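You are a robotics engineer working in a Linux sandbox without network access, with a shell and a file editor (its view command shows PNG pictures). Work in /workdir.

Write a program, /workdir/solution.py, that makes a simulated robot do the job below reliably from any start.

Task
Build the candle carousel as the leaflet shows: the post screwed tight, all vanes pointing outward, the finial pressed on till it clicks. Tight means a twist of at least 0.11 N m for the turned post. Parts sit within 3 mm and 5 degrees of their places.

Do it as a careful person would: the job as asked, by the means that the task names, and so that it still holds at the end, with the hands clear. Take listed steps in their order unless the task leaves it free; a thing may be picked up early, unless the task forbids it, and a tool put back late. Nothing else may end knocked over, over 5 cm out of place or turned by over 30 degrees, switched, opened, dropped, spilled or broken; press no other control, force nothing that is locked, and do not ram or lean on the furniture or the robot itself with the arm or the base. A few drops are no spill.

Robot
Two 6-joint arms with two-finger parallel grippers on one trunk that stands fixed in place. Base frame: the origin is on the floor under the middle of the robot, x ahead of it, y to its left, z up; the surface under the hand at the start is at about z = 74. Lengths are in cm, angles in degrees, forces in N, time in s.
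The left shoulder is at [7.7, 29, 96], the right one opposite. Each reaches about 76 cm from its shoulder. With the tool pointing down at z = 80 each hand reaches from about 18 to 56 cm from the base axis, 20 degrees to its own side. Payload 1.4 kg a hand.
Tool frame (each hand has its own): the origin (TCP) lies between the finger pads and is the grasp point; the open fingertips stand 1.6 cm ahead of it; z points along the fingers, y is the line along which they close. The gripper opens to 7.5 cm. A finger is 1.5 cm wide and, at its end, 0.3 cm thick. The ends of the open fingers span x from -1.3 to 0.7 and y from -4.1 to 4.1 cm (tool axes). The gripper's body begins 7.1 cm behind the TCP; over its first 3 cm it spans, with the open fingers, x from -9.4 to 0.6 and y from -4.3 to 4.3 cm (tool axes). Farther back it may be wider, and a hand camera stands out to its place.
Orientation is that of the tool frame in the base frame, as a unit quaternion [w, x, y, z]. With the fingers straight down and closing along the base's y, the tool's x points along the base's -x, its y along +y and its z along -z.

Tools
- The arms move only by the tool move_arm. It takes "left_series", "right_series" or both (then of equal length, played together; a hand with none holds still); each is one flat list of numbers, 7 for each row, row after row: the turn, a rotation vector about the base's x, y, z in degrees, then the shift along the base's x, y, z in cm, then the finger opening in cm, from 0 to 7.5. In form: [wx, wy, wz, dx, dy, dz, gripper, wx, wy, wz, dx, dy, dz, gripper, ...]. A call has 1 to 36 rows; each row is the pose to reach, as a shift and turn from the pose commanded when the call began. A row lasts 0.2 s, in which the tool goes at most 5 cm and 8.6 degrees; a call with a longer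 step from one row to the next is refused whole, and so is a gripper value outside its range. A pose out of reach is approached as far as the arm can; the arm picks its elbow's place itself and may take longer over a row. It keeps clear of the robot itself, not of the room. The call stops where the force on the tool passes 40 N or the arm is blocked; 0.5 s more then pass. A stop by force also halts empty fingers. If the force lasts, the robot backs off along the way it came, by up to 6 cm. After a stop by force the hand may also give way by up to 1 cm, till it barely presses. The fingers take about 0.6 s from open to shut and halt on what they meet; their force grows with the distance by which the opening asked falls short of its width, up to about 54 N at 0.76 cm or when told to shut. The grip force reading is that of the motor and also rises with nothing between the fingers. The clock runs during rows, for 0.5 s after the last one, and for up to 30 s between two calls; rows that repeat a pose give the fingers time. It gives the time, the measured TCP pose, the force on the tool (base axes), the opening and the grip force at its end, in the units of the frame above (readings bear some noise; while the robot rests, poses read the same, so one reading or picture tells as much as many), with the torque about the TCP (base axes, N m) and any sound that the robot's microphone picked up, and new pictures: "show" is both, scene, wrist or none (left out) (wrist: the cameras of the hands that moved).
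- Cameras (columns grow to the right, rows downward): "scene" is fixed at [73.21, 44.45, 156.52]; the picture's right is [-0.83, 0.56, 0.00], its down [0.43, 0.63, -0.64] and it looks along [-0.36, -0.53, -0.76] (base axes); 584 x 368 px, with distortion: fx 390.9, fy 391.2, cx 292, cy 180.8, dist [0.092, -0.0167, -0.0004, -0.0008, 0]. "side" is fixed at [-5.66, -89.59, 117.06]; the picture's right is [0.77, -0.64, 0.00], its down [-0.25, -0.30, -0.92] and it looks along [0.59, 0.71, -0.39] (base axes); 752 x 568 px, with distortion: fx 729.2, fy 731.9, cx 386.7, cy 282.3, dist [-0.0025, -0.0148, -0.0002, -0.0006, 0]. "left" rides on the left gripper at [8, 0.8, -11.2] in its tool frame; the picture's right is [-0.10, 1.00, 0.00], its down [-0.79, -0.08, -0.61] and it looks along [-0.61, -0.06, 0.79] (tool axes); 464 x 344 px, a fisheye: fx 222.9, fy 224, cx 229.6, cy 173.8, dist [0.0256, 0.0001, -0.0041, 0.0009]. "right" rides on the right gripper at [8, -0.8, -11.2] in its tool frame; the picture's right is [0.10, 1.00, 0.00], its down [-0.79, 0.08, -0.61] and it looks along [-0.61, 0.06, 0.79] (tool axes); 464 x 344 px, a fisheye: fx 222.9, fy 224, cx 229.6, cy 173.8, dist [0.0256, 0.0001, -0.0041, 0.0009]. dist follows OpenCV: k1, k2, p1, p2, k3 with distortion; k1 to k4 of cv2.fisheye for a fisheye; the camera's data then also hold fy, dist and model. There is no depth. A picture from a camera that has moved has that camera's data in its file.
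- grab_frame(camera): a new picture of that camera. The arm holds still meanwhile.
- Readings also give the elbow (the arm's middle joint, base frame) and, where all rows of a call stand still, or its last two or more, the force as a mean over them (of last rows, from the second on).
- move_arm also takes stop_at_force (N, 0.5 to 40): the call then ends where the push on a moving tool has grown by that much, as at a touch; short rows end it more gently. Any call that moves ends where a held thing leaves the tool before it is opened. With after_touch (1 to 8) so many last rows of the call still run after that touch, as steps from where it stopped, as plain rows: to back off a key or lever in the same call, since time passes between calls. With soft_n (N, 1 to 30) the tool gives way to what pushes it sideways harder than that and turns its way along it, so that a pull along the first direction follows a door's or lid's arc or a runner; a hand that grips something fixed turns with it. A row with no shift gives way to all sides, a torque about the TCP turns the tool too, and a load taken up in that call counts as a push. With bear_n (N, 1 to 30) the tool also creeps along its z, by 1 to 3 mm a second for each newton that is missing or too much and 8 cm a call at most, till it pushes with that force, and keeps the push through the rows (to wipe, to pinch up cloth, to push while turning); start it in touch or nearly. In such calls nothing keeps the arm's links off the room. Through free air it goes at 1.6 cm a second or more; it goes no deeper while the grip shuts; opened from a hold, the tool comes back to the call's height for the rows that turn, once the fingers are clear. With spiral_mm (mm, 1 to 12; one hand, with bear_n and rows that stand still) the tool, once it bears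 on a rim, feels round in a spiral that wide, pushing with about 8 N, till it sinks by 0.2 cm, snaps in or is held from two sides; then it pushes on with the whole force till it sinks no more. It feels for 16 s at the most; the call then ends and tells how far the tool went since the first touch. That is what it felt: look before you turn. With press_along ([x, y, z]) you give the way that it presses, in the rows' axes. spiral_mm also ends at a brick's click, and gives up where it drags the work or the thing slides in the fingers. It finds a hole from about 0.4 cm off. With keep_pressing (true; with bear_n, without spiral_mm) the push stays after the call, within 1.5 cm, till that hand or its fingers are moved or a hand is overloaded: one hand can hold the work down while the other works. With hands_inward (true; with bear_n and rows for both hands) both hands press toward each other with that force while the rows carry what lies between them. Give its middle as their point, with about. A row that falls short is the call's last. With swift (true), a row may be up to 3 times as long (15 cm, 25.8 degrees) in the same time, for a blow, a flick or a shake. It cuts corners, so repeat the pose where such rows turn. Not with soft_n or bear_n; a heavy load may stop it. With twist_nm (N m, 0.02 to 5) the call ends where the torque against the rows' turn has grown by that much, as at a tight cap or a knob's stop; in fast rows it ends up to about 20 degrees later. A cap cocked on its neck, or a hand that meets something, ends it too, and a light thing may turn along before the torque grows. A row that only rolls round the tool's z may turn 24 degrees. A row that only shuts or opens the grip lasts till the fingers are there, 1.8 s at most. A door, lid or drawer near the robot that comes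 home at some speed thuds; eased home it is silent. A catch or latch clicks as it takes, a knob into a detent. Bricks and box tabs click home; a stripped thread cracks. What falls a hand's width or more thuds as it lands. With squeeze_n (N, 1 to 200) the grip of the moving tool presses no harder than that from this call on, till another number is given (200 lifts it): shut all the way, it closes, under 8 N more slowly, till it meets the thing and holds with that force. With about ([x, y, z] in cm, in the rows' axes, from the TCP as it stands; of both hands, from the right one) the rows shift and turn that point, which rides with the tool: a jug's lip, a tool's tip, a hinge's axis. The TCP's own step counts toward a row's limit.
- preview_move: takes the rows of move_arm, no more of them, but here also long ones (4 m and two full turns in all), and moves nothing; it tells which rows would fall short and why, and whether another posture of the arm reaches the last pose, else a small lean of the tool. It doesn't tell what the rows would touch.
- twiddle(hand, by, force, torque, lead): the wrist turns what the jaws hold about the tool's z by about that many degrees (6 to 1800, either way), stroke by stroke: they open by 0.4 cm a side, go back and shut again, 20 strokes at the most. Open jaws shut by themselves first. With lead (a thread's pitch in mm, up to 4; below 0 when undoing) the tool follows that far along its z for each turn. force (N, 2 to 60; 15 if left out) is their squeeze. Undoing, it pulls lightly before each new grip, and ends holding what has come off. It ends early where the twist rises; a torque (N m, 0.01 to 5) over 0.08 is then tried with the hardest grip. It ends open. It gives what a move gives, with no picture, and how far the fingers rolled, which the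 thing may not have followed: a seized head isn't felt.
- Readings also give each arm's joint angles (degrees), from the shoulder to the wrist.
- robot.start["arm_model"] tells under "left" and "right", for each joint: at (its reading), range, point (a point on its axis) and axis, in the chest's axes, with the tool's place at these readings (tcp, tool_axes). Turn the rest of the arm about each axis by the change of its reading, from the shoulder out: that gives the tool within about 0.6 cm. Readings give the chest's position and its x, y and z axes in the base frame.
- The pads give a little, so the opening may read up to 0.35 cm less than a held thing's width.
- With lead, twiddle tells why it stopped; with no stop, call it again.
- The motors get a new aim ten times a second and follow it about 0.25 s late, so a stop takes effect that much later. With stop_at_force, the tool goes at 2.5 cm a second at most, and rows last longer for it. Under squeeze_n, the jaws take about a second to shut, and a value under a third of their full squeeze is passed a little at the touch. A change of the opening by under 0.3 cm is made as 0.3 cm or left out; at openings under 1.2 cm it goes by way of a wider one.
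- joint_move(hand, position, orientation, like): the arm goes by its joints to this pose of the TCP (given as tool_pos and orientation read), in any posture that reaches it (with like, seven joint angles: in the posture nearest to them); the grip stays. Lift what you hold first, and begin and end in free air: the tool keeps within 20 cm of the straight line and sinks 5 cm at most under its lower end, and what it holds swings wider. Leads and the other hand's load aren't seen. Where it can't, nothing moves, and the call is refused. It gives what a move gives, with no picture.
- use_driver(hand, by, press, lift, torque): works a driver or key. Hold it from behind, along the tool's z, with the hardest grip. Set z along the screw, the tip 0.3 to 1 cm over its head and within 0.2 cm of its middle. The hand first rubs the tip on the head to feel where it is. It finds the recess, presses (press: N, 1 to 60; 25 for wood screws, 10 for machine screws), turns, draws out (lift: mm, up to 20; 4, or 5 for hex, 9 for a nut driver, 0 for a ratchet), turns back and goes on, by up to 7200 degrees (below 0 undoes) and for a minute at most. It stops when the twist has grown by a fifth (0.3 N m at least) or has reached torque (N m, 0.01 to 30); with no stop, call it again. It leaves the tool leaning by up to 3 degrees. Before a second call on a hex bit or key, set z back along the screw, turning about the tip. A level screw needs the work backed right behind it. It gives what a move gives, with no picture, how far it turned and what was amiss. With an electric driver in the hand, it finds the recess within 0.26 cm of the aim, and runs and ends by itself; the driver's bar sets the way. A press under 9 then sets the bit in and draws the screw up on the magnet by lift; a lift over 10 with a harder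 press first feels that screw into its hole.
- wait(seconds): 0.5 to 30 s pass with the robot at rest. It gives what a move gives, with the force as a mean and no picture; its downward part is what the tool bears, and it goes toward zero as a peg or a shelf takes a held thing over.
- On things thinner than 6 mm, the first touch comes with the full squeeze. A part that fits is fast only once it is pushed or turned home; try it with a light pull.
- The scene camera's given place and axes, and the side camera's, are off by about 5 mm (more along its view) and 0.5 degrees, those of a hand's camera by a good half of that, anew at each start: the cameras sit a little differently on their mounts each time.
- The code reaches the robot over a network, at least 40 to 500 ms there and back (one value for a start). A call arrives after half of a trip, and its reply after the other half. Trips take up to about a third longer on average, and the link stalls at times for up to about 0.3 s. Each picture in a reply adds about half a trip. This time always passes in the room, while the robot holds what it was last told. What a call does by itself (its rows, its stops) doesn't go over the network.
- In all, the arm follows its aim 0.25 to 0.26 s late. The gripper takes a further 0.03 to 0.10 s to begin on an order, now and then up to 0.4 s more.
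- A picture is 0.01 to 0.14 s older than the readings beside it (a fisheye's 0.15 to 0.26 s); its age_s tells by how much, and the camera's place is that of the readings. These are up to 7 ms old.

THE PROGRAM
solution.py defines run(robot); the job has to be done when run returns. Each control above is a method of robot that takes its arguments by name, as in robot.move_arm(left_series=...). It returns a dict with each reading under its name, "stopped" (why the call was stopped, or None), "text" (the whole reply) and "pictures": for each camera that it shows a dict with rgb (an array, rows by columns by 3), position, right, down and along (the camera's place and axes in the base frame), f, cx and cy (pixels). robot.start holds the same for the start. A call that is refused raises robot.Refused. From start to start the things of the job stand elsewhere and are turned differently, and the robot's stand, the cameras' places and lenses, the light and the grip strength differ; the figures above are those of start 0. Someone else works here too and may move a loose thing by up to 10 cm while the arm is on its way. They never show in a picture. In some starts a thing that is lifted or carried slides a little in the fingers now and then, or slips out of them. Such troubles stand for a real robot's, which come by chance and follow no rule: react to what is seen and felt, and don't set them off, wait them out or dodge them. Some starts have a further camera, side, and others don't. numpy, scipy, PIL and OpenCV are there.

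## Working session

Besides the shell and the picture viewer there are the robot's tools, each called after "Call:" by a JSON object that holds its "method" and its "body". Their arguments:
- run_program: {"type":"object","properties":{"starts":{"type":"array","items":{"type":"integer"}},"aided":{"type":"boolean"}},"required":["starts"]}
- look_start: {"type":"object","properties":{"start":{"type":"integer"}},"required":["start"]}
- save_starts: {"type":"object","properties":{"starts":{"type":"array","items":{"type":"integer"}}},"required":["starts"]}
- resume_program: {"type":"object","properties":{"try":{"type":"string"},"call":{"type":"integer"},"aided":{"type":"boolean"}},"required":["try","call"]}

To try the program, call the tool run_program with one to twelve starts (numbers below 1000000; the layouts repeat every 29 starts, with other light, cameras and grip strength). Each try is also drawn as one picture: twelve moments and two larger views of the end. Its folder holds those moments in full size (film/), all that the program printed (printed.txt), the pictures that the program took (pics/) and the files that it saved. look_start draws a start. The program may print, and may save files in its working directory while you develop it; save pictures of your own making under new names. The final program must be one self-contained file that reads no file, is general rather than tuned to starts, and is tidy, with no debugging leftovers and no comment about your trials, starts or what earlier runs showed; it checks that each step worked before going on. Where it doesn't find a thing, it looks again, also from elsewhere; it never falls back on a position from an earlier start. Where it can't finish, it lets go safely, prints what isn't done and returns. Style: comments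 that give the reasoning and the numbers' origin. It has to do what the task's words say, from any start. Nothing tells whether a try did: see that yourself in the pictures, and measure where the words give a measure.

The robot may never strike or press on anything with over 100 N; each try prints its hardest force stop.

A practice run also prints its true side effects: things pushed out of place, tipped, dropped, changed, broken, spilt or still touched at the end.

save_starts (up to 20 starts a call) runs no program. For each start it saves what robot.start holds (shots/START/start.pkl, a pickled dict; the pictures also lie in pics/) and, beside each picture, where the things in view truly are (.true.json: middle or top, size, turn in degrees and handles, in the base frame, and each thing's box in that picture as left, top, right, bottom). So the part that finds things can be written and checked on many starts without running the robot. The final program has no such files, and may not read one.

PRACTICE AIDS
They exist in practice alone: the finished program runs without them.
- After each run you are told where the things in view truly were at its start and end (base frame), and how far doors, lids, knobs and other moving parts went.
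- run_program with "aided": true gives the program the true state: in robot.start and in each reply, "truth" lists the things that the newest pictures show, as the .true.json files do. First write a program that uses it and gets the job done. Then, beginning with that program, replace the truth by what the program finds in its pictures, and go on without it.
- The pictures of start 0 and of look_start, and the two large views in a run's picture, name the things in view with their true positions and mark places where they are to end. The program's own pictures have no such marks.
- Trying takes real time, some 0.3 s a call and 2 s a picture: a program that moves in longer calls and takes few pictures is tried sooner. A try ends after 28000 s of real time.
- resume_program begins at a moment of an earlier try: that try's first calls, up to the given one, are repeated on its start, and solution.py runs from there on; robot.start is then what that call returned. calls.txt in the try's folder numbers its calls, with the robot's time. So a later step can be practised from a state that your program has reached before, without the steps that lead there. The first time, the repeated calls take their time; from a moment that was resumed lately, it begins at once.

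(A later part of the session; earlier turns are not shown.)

```bash
cd /workdir && cat sh.py; ls runs/042_start116/shots | awk -F_ '{print $1}' | sort -n | uniq | awk '$1>950 && $1<1000' | tr '\n' ' '; python3 ctx.py 042_start116:978:8:6:420; cat src/85_fit.py
```

```text
import cv2,sys,os,numpy as np
ims=[]
for a in sys.argv[1:]:
    run,lo,hi,*st=a.split(':'); d=f'runs/{run}/shots'; ns=[n for n in sorted(int(f[:-4]) for f in os.listdir(d)) if int(lo)<=n<=int(hi)][::int(st[0]) if st else 1]
    for n in ns:
        im=cv2.imread(f'{d}/{n}.jpg'); o=np.zeros((260,520,3),np.uint8); o[:,:im.shape[1]]=im[:,:520]; cv2.putText(o,f'{run[9:]}:{n}',(2,14),0,.5,(0,255,255),1); ims.append(o)
while len(ims)%3: ims.append(ims[0]*0)
cv2.imwrite('v/a.png',np.vstack([np.hstack(ims[i:i+3]) for i in range(0,len(ims),3)]))
== 042_start116
[963] off [ 0.14 -0.06 1.86] [ 0.01 0.42 -0.6 ] grip [ 0.04 0.01 0.04 -0. 0. -0. ]
[968] look vane 0.68 [0. 0.01 0.03] hub 0.79 [ 0.01 -0.03 -0.01] post 0.77 [ 0.01 -0.01 -0. ] base 0.87 [ 0.04 -0.03 0. ] vane 0.76 [ 0.01 -0.03 -0.03] vane 0.87 [-0. -0.02 0.01] vane 0.74 [-0.02 -0.04 0.02] vane 0.81 [ 0. -0.02 0.02] vane 0.91 [ 0.01 -0.04 -0.01]
[968] off [-0.14 0.1 1.9 ] [0.69 0.42 0.73] grip [ 0.01 0.04 -0.03 -0. 0. -0. ]
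[971] look vane 0.69 [ 0.01 -0.05 -0.07] hub 0.76 [ 0. -0. -0.] post 0.75 [-0.01 -0.02 -0.01] base 0.99 [-0. -0.01 0. ] vane 0.81 [-0.02 0.02 -0. ] vane 0.88 [ 0.02 -0.01 -0.01] vane 0.76 [ 0.01 -0.02 -0.01] vane 0.81 [ 0. -0.01 -0.01] vane 0.92 [-0.01 -0.01 -0.01]
[971] off [0.04 0. 1.83] [0.25 0.06 0.81] grip [ 0.01 0.03 -0.01 -0. 0. -0. ]
[974] look vane 0.75 [ 0.08 -0.04 -0.16] hub 0.72 [ 0.02 -0.04 -0.01] post 0.75 [ 0.01 0. -0.01] base 0.95 [ 0. -0.01 0. ] vane 0.72 [ 0.09 -0.17 0.05] vane 0.87 [ 0.09 -0.06 -0.11] vane 0.76 [ 0.05 -0.04 -0.03] vane 0.74 [ 0.1 -0.1 -0.27] vane 0.98 [ 0.04 -0.06 0.04]
[974] off [ 0.04 -0.08 0.77] [-0.24 -0.15 0.07] grip [-0.13 0.16 0.01 -0. 0. -0. ]
[974] dip vane False True
[976] sink 3 [-0.16 0.23 -0.13 0.01 -0.03 -0.23] [1.2, 1.3, 5.2] 
[981] guessed vane 0.28 346 350
[981] look hub 0.79 [-0.01 0.03 -0. ] post 0.77 [-0.07 0.01 -0.01] base 0.94 [-0.04 -0.02 0. ] vane 0.28 [-0.59 0.19 0.31] vane 0.87 [ 0.14 -0.11 0.06] vane 0.8 [-0.29 -0.08 0.03] vane 0.85 [-0.02 -0.19 0.11] vane 0.69 [ 0.22 -0. 0.27] vane 0.74 [-0.01 0.25 -0.04]
[981] FAILURE Lost('the vane is not where it was') expect < leave < fit < step < work
[995] guessed vane 0.22 737 740
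[995] guessed vane 0.21 737 742
[995] inspect [('base', (0.84)), ('hub', (0.64)), ('taper', (0.87)), ('taper', (0.89)), ('taper', (0.84)), ('taper', (0.82)), ('vane', (0.21)), ('vane', (0.71)), ('vane', (0.74)), ('vane', (0.75)), ('socket', (0.73)), ('vane', (0.72)), ('socket', (0.77)), ('post', (0.74)), ('socket', (0.75)), ('socket', (0.74)), ('vane', (0.53))]


# ---------------------------------------------------------------------------------------------
# Fitting: one hand brings a part over its seat while both cameras watch the gap.
# ---------------------------------------------------------------------------------------------

THREAD = 0.38   # how far over the base the post stands when its thread begins
# How far over its seat each part first meets its hole or pin.
ENTRY = {"post": STUD_TOP - BASE_TOP - THREAD, "socket": DISH, "taper": CUP_TOP - CUP_FLOOR,
         "hub": POST_TIP - POST_SHOULDER, "vane": PEG, "finial": HUB_PIN - HUB_BOSS}
SLANT = 10      # degrees at which a socket's peg still goes in by a centimetre
DRAG = 0.45     # cm that a slanted peg is drawn past its hole's middle, as the soft arm trails
HOVER = 1.3     # cm over that at which it arrives, more than the arm can be off
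# Should the pictures mislead, the later tries go a little to each side, by just over a peg's play.
ASIDE = np.vstack([np.zeros((2, 3)), circle(0.12, 0, 5)[[0, 2, 4, 1, 3]]])


def tip_of(part):
    """The point of a part that meets its seat first."""
    return -PEG * UP * (part.kind == "vane")


class Fitter(Hands):
    def watch(self, arm, point, tools):
        """Put the other hand's camera where it best sees round a point and the held part, clear of this
        arm at these tool poses. A hand's own camera can't tell how far along its view the part sits."""
        other, part = self.other(arm), arm.held
        points = np.vstack([point + circle(0.9, 0.1, 8), point + circle(0.9, 0.6, 8, 0.5),
                            moved(part.pose, spread(part.shape.halo, 10))])
        swept = [arm.solids(joints, 4.5) for joints in arm.solve(tools) if np.isfinite(joints).all()]
        scene = Solids.join([t.solids() for t in self.things()] + [arm.solids(margin=0)])
        # The part can slide and swing between the pads, which shows best in a look along their closing line.
        known = 0.2 * tells_of(points - (arm.pose @ arm.camera)[:3, 3]) + 4 * np.outer(arm.pose[:3, 1], arm.pose[:3, 1])
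        other.fix = np.eye(4)
        if not self.viewpoint(other, points, known, (12, 30), scene, swept):
            raise Failed(f"the {other.name} camera found no place to watch from")
        trace("watch", (other.pose @ other.camera)[:3, 3] - point)

    def doubts_down(self, thing):
        """The doubts about a thing, all that it is fitted to, and a hub's vanes. The mat holds the base well."""
        things = thing.line() + self.wheel() * (thing.kind == "hub")
        return {t: t.doubt / (4 if t.kind == "base" else 1) for t in things}

    def measure(self, part, host, seat, doubt=GAUGED):
        """Look with both cameras; returns where the part's tip is from its place in the seat."""
        self.expect(self.arms, {part: doubt, **self.doubts_down(host)}, (6, 4, 3, 2, 2))
        off = moved(inverse(host.pose @ seat) @ part.pose, tip_of(part)[None])[0] - tip_of(part)
        trace("off", off, numbers(inverse(host.pose @ seat) @ part.pose)[:3], "grip", numbers(part.in_hand @ inverse(part.anchor)))
        shot(self, part, 3 if part.kind != "hub" else 5, moved(part.pose, tip_of(part)[None])[0])
        return off

    @staticmethod
    def over(part, host, seat, height, lean=np.zeros(3), along=0.0):
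        """The tool's pose with the part so high over its seat, leaning one way (a level vector, in
        degrees) and shifted that way by so much."""
        place = host.pose @ seat
        foot, tilt = shift(*place[:3, 3]), motion(np.r_[np.cross(UP, lean), 0, 0, 0])
        return shift(*(height * UP + along * unit(lean))) @ foot @ tilt @ inverse(foot) @ place @ inverse(part.in_hand)

    def line_up(self, arm, host, seat, tool, within):
        """Bring the held part's tip to within so many cm of where tool() would have it."""
        part = arm.held
        self.glide(arm, tool(), 0.3)
        for attempt in range(4):
            tip = moved(part.in_hand, tip_of(part)[None])
            self.trim(arm, tool(), tip[0], (1, 1, 1.5, 0.7 * within, 0.7 * within, 0.15), 3)
            self.measure(part, host, seat)
            off = moved(part.pose, tip_of(part)[None])[0] - moved(tool(), moved(part.in_hand, tip_of(part)[None]))[0]
            if norm(off[:2]) < within + 0.025 * attempt and abs(off[2]) < 0.25:
                return

    def lean_for(self, arm, host, seat):
        """The way in which the arm can best slant the held part over its hole; none if it can't."""
        part, leans = arm.held, circle(SLANT * (arm.held.kind == "socket"), 0, 12)
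        tools = [self.over(part, host, seat, ENTRY[part.kind] - 0.3, lean, DRAG) for lean in leans]
        joints = arm.solve(np.array(tools))
        ease = np.minimum(spare_range(joints) / 8, 1.5)
        if (ease > 0).any():
            ease[ease > 0] *= self.room(arm, joints[ease > 0], self.obstacles(but=[part])).clip(0, 1.5)
        return leans[np.argmax(ease)] * (ease.max() > 0.02)

    def enter(self, arm, host, seat):
        """Start the held part in its seat and lower it all the way; if it doesn't go, try again.

        The hand lands up to 0.1 cm off, more than a socket's peg has to spare in its hole. So that
        comes down slanted and a little short, which traps its low edge in the hole; drawn on under a
        light push, it is led home by the rim. The other parts have room enough to go straight in."""
        part, entry = arm.held, ENTRY[arm.held.kind]
        tool, lean = partial(self.over, part, host, seat), self.lean_for(arm, host, seat)
        self.reach(arm, tool(entry + HOVER))
        self.watch(arm, moved(host.pose @ seat, tip_of(part)[None] + entry * UP)[0],
                   np.array([tool(0), tool(0) @ shift(z=-BACK_OFF), tool(entry, lean, DRAG)]))
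        for aside in np.zeros((4, 3)) if lean.any() else ASIDE:
            tool = partial(self.over, part, host, shift(*aside) @ seat)
            # Up here the part's outline stands clear of the seat's, so this is where the grip is gauged.
            self.measure(part, host, seat, part.doubt)
            part.anchor = part.in_hand
            if lean.any():
                self.line_up(arm, host, seat, partial(tool, entry + 0.5, lean, -0.35), 0.16)
                for pose in (tool(entry - 0.1, lean, -0.35), tool(entry - 0.3, lean, DRAG), tool(entry - 0.5)):
                    self.glide(arm, pose, 0.15, learn=False, push=2)
            else:
                self.line_up(arm, host, seat, partial(tool, entry + 0.35), 0.06)
                self.glide(arm, tool(entry - 0.5), 0.15, learn=False)
            off = self.measure(part, host, seat)
            trace("dip", part.kind, lean.any(), off[2] < entry - 0.22 and norm(off[:2]) < 0.3 * max(entry - off[2], 1) ** 2)
            depth = entry - off[2]
            if depth > 0.22 and norm(off[:2]) < 0.3 * max(depth, 1) ** 2 and self.sink(arm, host, seat, 3):
                return
            self.glide(arm, tool(entry + HOVER), 0.3)
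        raise Failed(f"the {part.kind} did not find its hole")

    def sink(self, arm, host, seat, push):
        """Lower the entered part into its seat and push on it. Tells whether it got down."""
        part = arm.held
        if not arm.strain.any():
            self.glide(arm, host.pose @ seat @ inverse(part.in_hand), 0.15, learn=False)
        deepest = min((inverse(host.pose @ seat) @ part.pose)[2, 3], 0)
        with suppress(Stopped):     # the aim for a hard push may be out of reach
            self.glide(arm, host.pose @ seat @ shift(z=deepest) @ inverse(part.in_hand), 0.05, learn=False, push=push)
            trace("sink", push, numbers(inverse(host.pose @ seat) @ part.pose), self.robot.log[-1][3][arm.name + "_ft_force"], said(self.robot.log[-1][3]))
        return (inverse(host.pose @ seat) @ part.pose)[2, 3] < 0.4

    def leave(self, arm, host, seat):
        """Let go of the part in its seat, and see that it stays there."""
        part = arm.held
        self.glide(arm, arm.pose, learn=False)      # or the hand would plunge as it opens
        self.let_go(arm, GRASPS[part.kind].opening[arm.grasp])
        if part.kind == "hub":
            seat = frame((inverse(host.pose) @ part.pose)[:3, 0], UP, seat[:3, 3])
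        part.host = host
        part.seat = part.anchor = seat = seat @ DROOP if part.kind == "vane" else seat
        carry_along(self.parts)
        self.expect(self.arms, {**self.doubts_down(host), part: part.doubt * (1, 1, 1, 1, 1, 4)}, (14, 9, 6, 4, 2))
        off = inverse(seat) @ part.seat
        trace("left", numbers(off)); shot(self, part, 3 if part.kind not in ("hub", "vane") else 5)
        if part.kind == "hub":
            part.anchor = None
        if off[2, 3] > 0.3 or norm(off[:2, 3]) > 0.5:       # it can't be too deep, whatever the pictures say
            part.host = part.seat = part.anchor = None
            raise Failed(f"the {part.kind} doesn't sit in its place")
```

```bash
cd /workdir && ls runs/042_start116/shots | sort -n | awk '$1+0>950 && $1+0<1000' | tr '\n' ' '; python3 sh.py 042_start116:955:1000; sed -n '955,985p' runs/042_start116/calls.txt | cut -c1-200; ls runs/042_start116/pics | awk -F_ '$1>=970 && $1<=996' | grep png | tr '\n' ' '
```

```text
957.jpg 963.jpg 968.jpg 971.jpg 974.jpg 981.jpg 955 2037.0 s move_arm
956 2037.3 s grab_frame
957 2037.7 s grab_frame
958 2039.8 s move_arm
959 2041.4 s move_arm
960 2043.0 s move_arm
961 2044.7 s move_arm
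962 2045.0 s grab_frame
963 2045.5 s grab_frame
964 2047.5 s move_arm
965 2049.1 s move_arm
966 2050.7 s move_arm
967 2051.1 s grab_frame
968 2051.5 s grab_frame
969 2053.5 s move_arm
970 2053.8 s grab_frame
971 2054.3 s grab_frame
972 2057.0 s move_arm
973 2057.3 s grab_frame
974 2057.9 s grab_frame
975 2060.5 s move_arm
976 2061.9 s move_arm
977 2063.3 s move_arm
978 2064.9 s move_arm
979 2067.4 s move_arm
980 2067.8 s grab_frame
981 2068.3 s grab_frame
982 2071.8 s move_arm
983 2074.4 s move_arm
984 2079.0 s move_arm
985 2079.3 s grab_frame
972_left.png 973_right.png 975_right.png 977_right.png 983_right.png 985_right.png 991_right.png 994_right.png 
```

View /workdir/v/a.png

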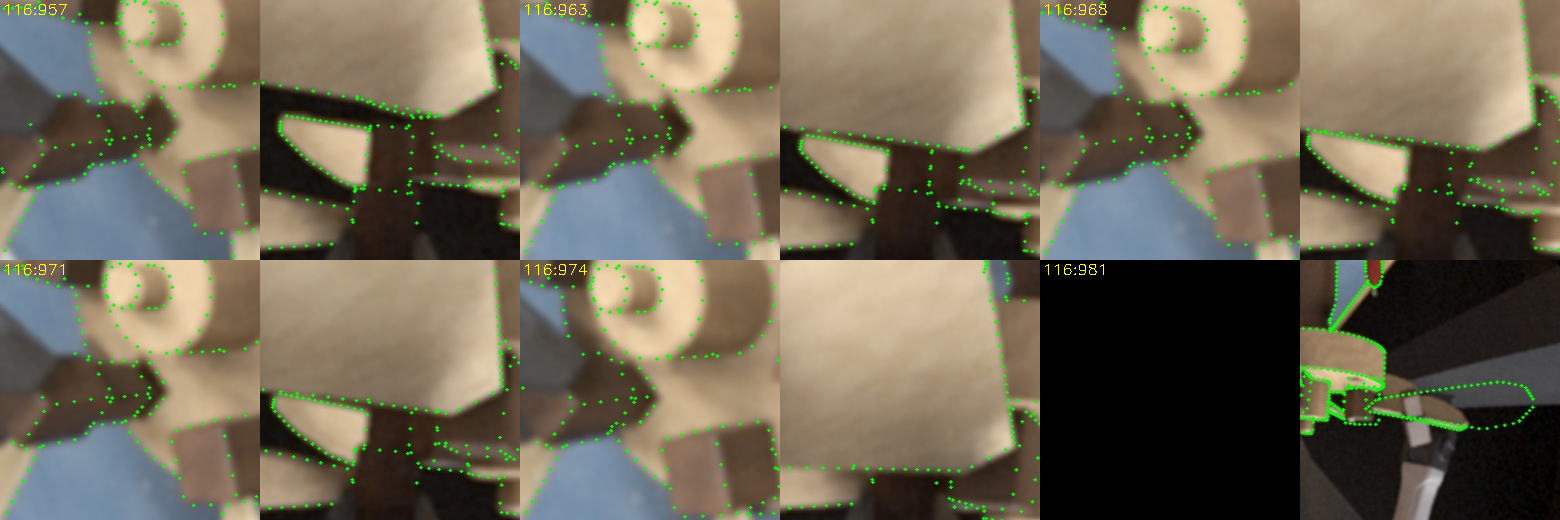

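```bash
cd /workdir && ls runs/042_start116/pics | grep png | sort -n | awk -F_ '$1>=940 && $1<=1000' | tr '\n' ' '; cd runs/042_start116/pics; python3 - <<'E'
import cv2,numpy as np,glob
fs=[f for f in sorted(glob.glob('*.png'),key=lambda f:int(f.split('_')[0])) if 960<=int(f.split('_')[0])<=994]
print(fs)
ims=[]
for f in fs[-12:]:
    im=cv2.imread(f); im=cv2.resize(im,(464,344)); cv2.putText(im,f,(2,14),0,.5,(0,255,255),1); ims.append(im)
while len(ims)%4: ims.append(ims[0]*0)
cv2.imwrite('/workdir/v/a.png',np.vstack([np.hstack(ims[i:i+4]) for i in range(0,len(ims),4)]))
E
```

```text
940_right.png 942_right.png 944_right.png 949_right.png 953_left.png 954_right.png 959_left.png 960_right.png 962_left.png 963_right.png 965_left.png 966_right.png 972_left.png 973_right.png 975_right.png 977_right.png 983_right.png 985_right.png 991_right.png 994_right.png ['960_right.png', '962_left.png', '963_right.png', '965_left.png', '966_right.png', '972_left.png', '973_right.png', '975_right.png', '977_right.png', '983_right.png', '985_right.png', '991_right.png', '994_right.png']
```

View /workdir/v/a.png

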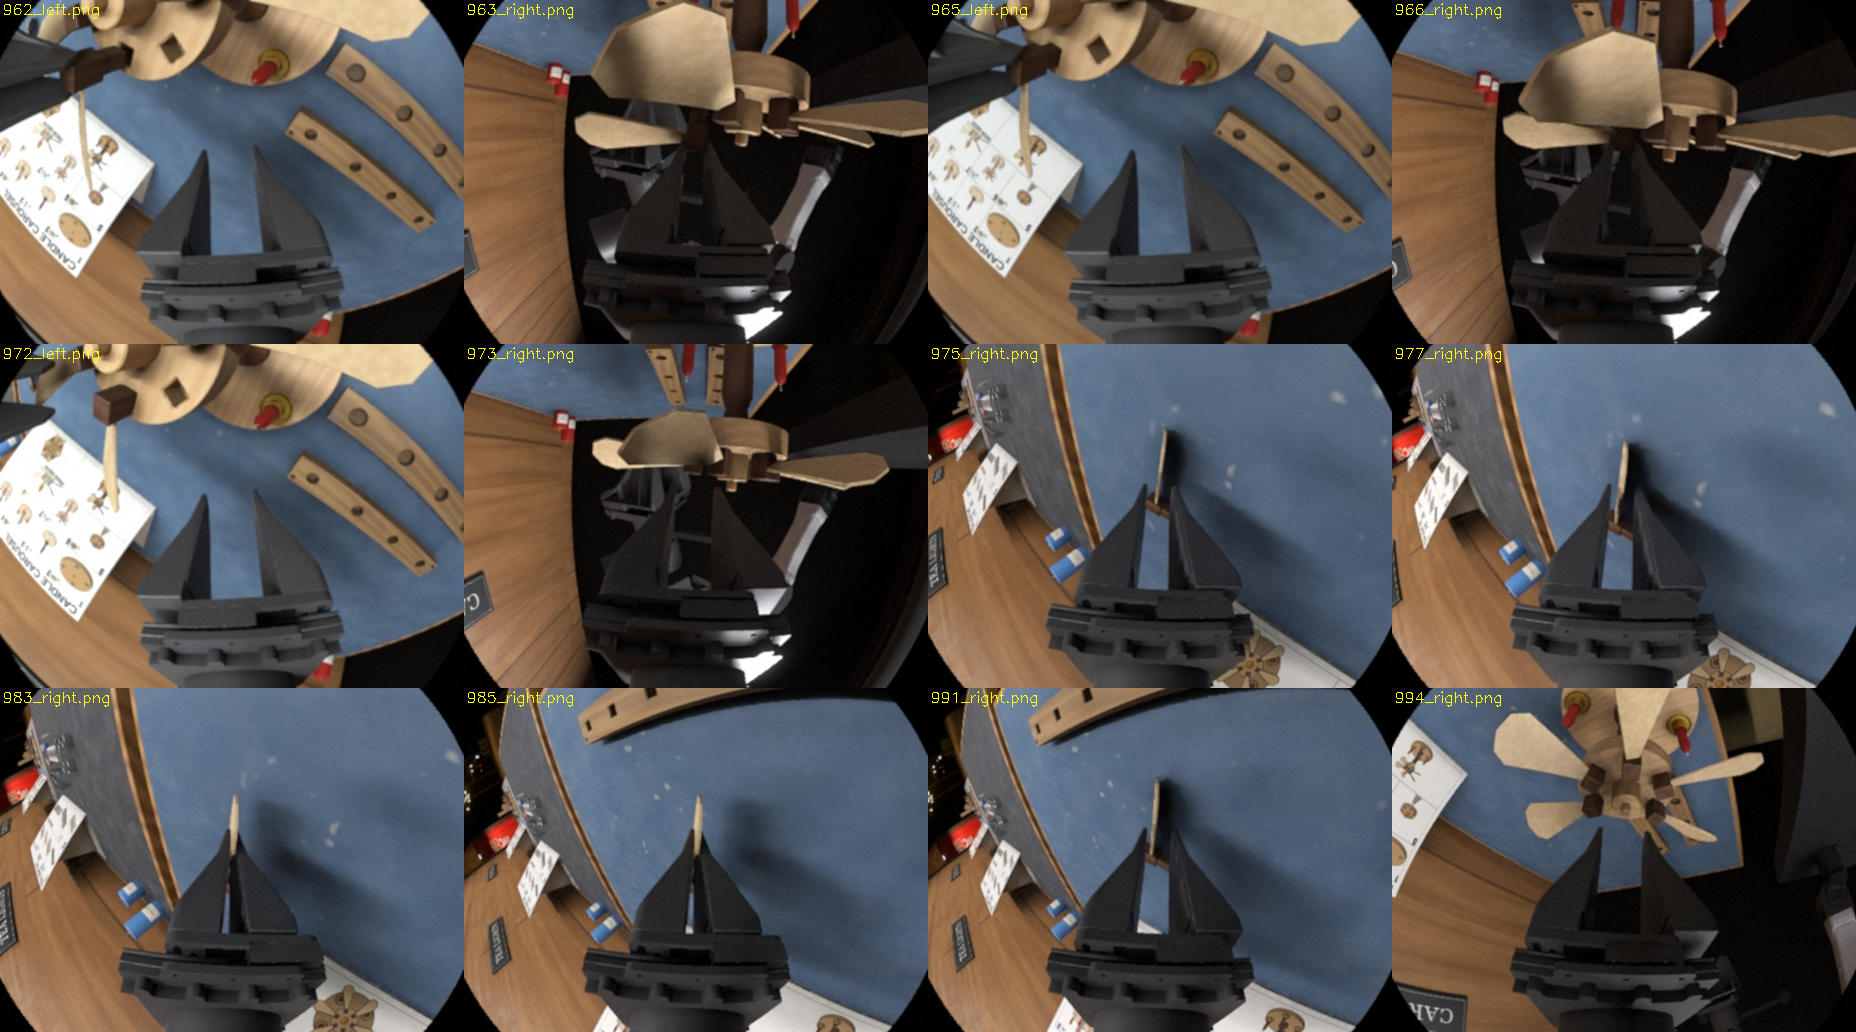

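```bash
cd /workdir && cat > pm.py <<'E'
import cv2,numpy as np,glob,sys,os
run,lo,hi=sys.argv[1].split(':'); d=f'/workdir/runs/{run}/pics/'
fs=[f for f in sorted((os.path.basename(f) for f in glob.glob(d+'*.png')),key=lambda f:int(f.split('_')[0])) if int(lo)<=int(f.split('_')[0])<=int(hi)]
print(fs); ims=[]
for f in fs[:16]:
    im=cv2.resize(cv2.imread(d+f),(464,344)); cv2.putText(im,f,(2,14),0,.5,(0,255,255),1); ims.append(im)
while len(ims)%4: ims.append(ims[0]*0)
cv2.imwrite('/workdir/v/a.png',np.vstack([np.hstack(ims[i:i+4]) for i in range(0,len(ims),4)]))
E
python3 pm.py 042_start116:1016:1060
```

```text
['1016_left.png', '1017_right.png', '1022_left.png', '1023_right.png', '1027_left.png', '1028_right.png', '1030_left.png', '1031_right.png', '1033_left.png', '1034_right.png', '1040_left.png', '1041_right.png', '1045_left.png', '1047_right.png', '1049_left.png', '1051_right.png', '1053_left.png', '1055_right.png', '1058_left.png', '1060_right.png']
```

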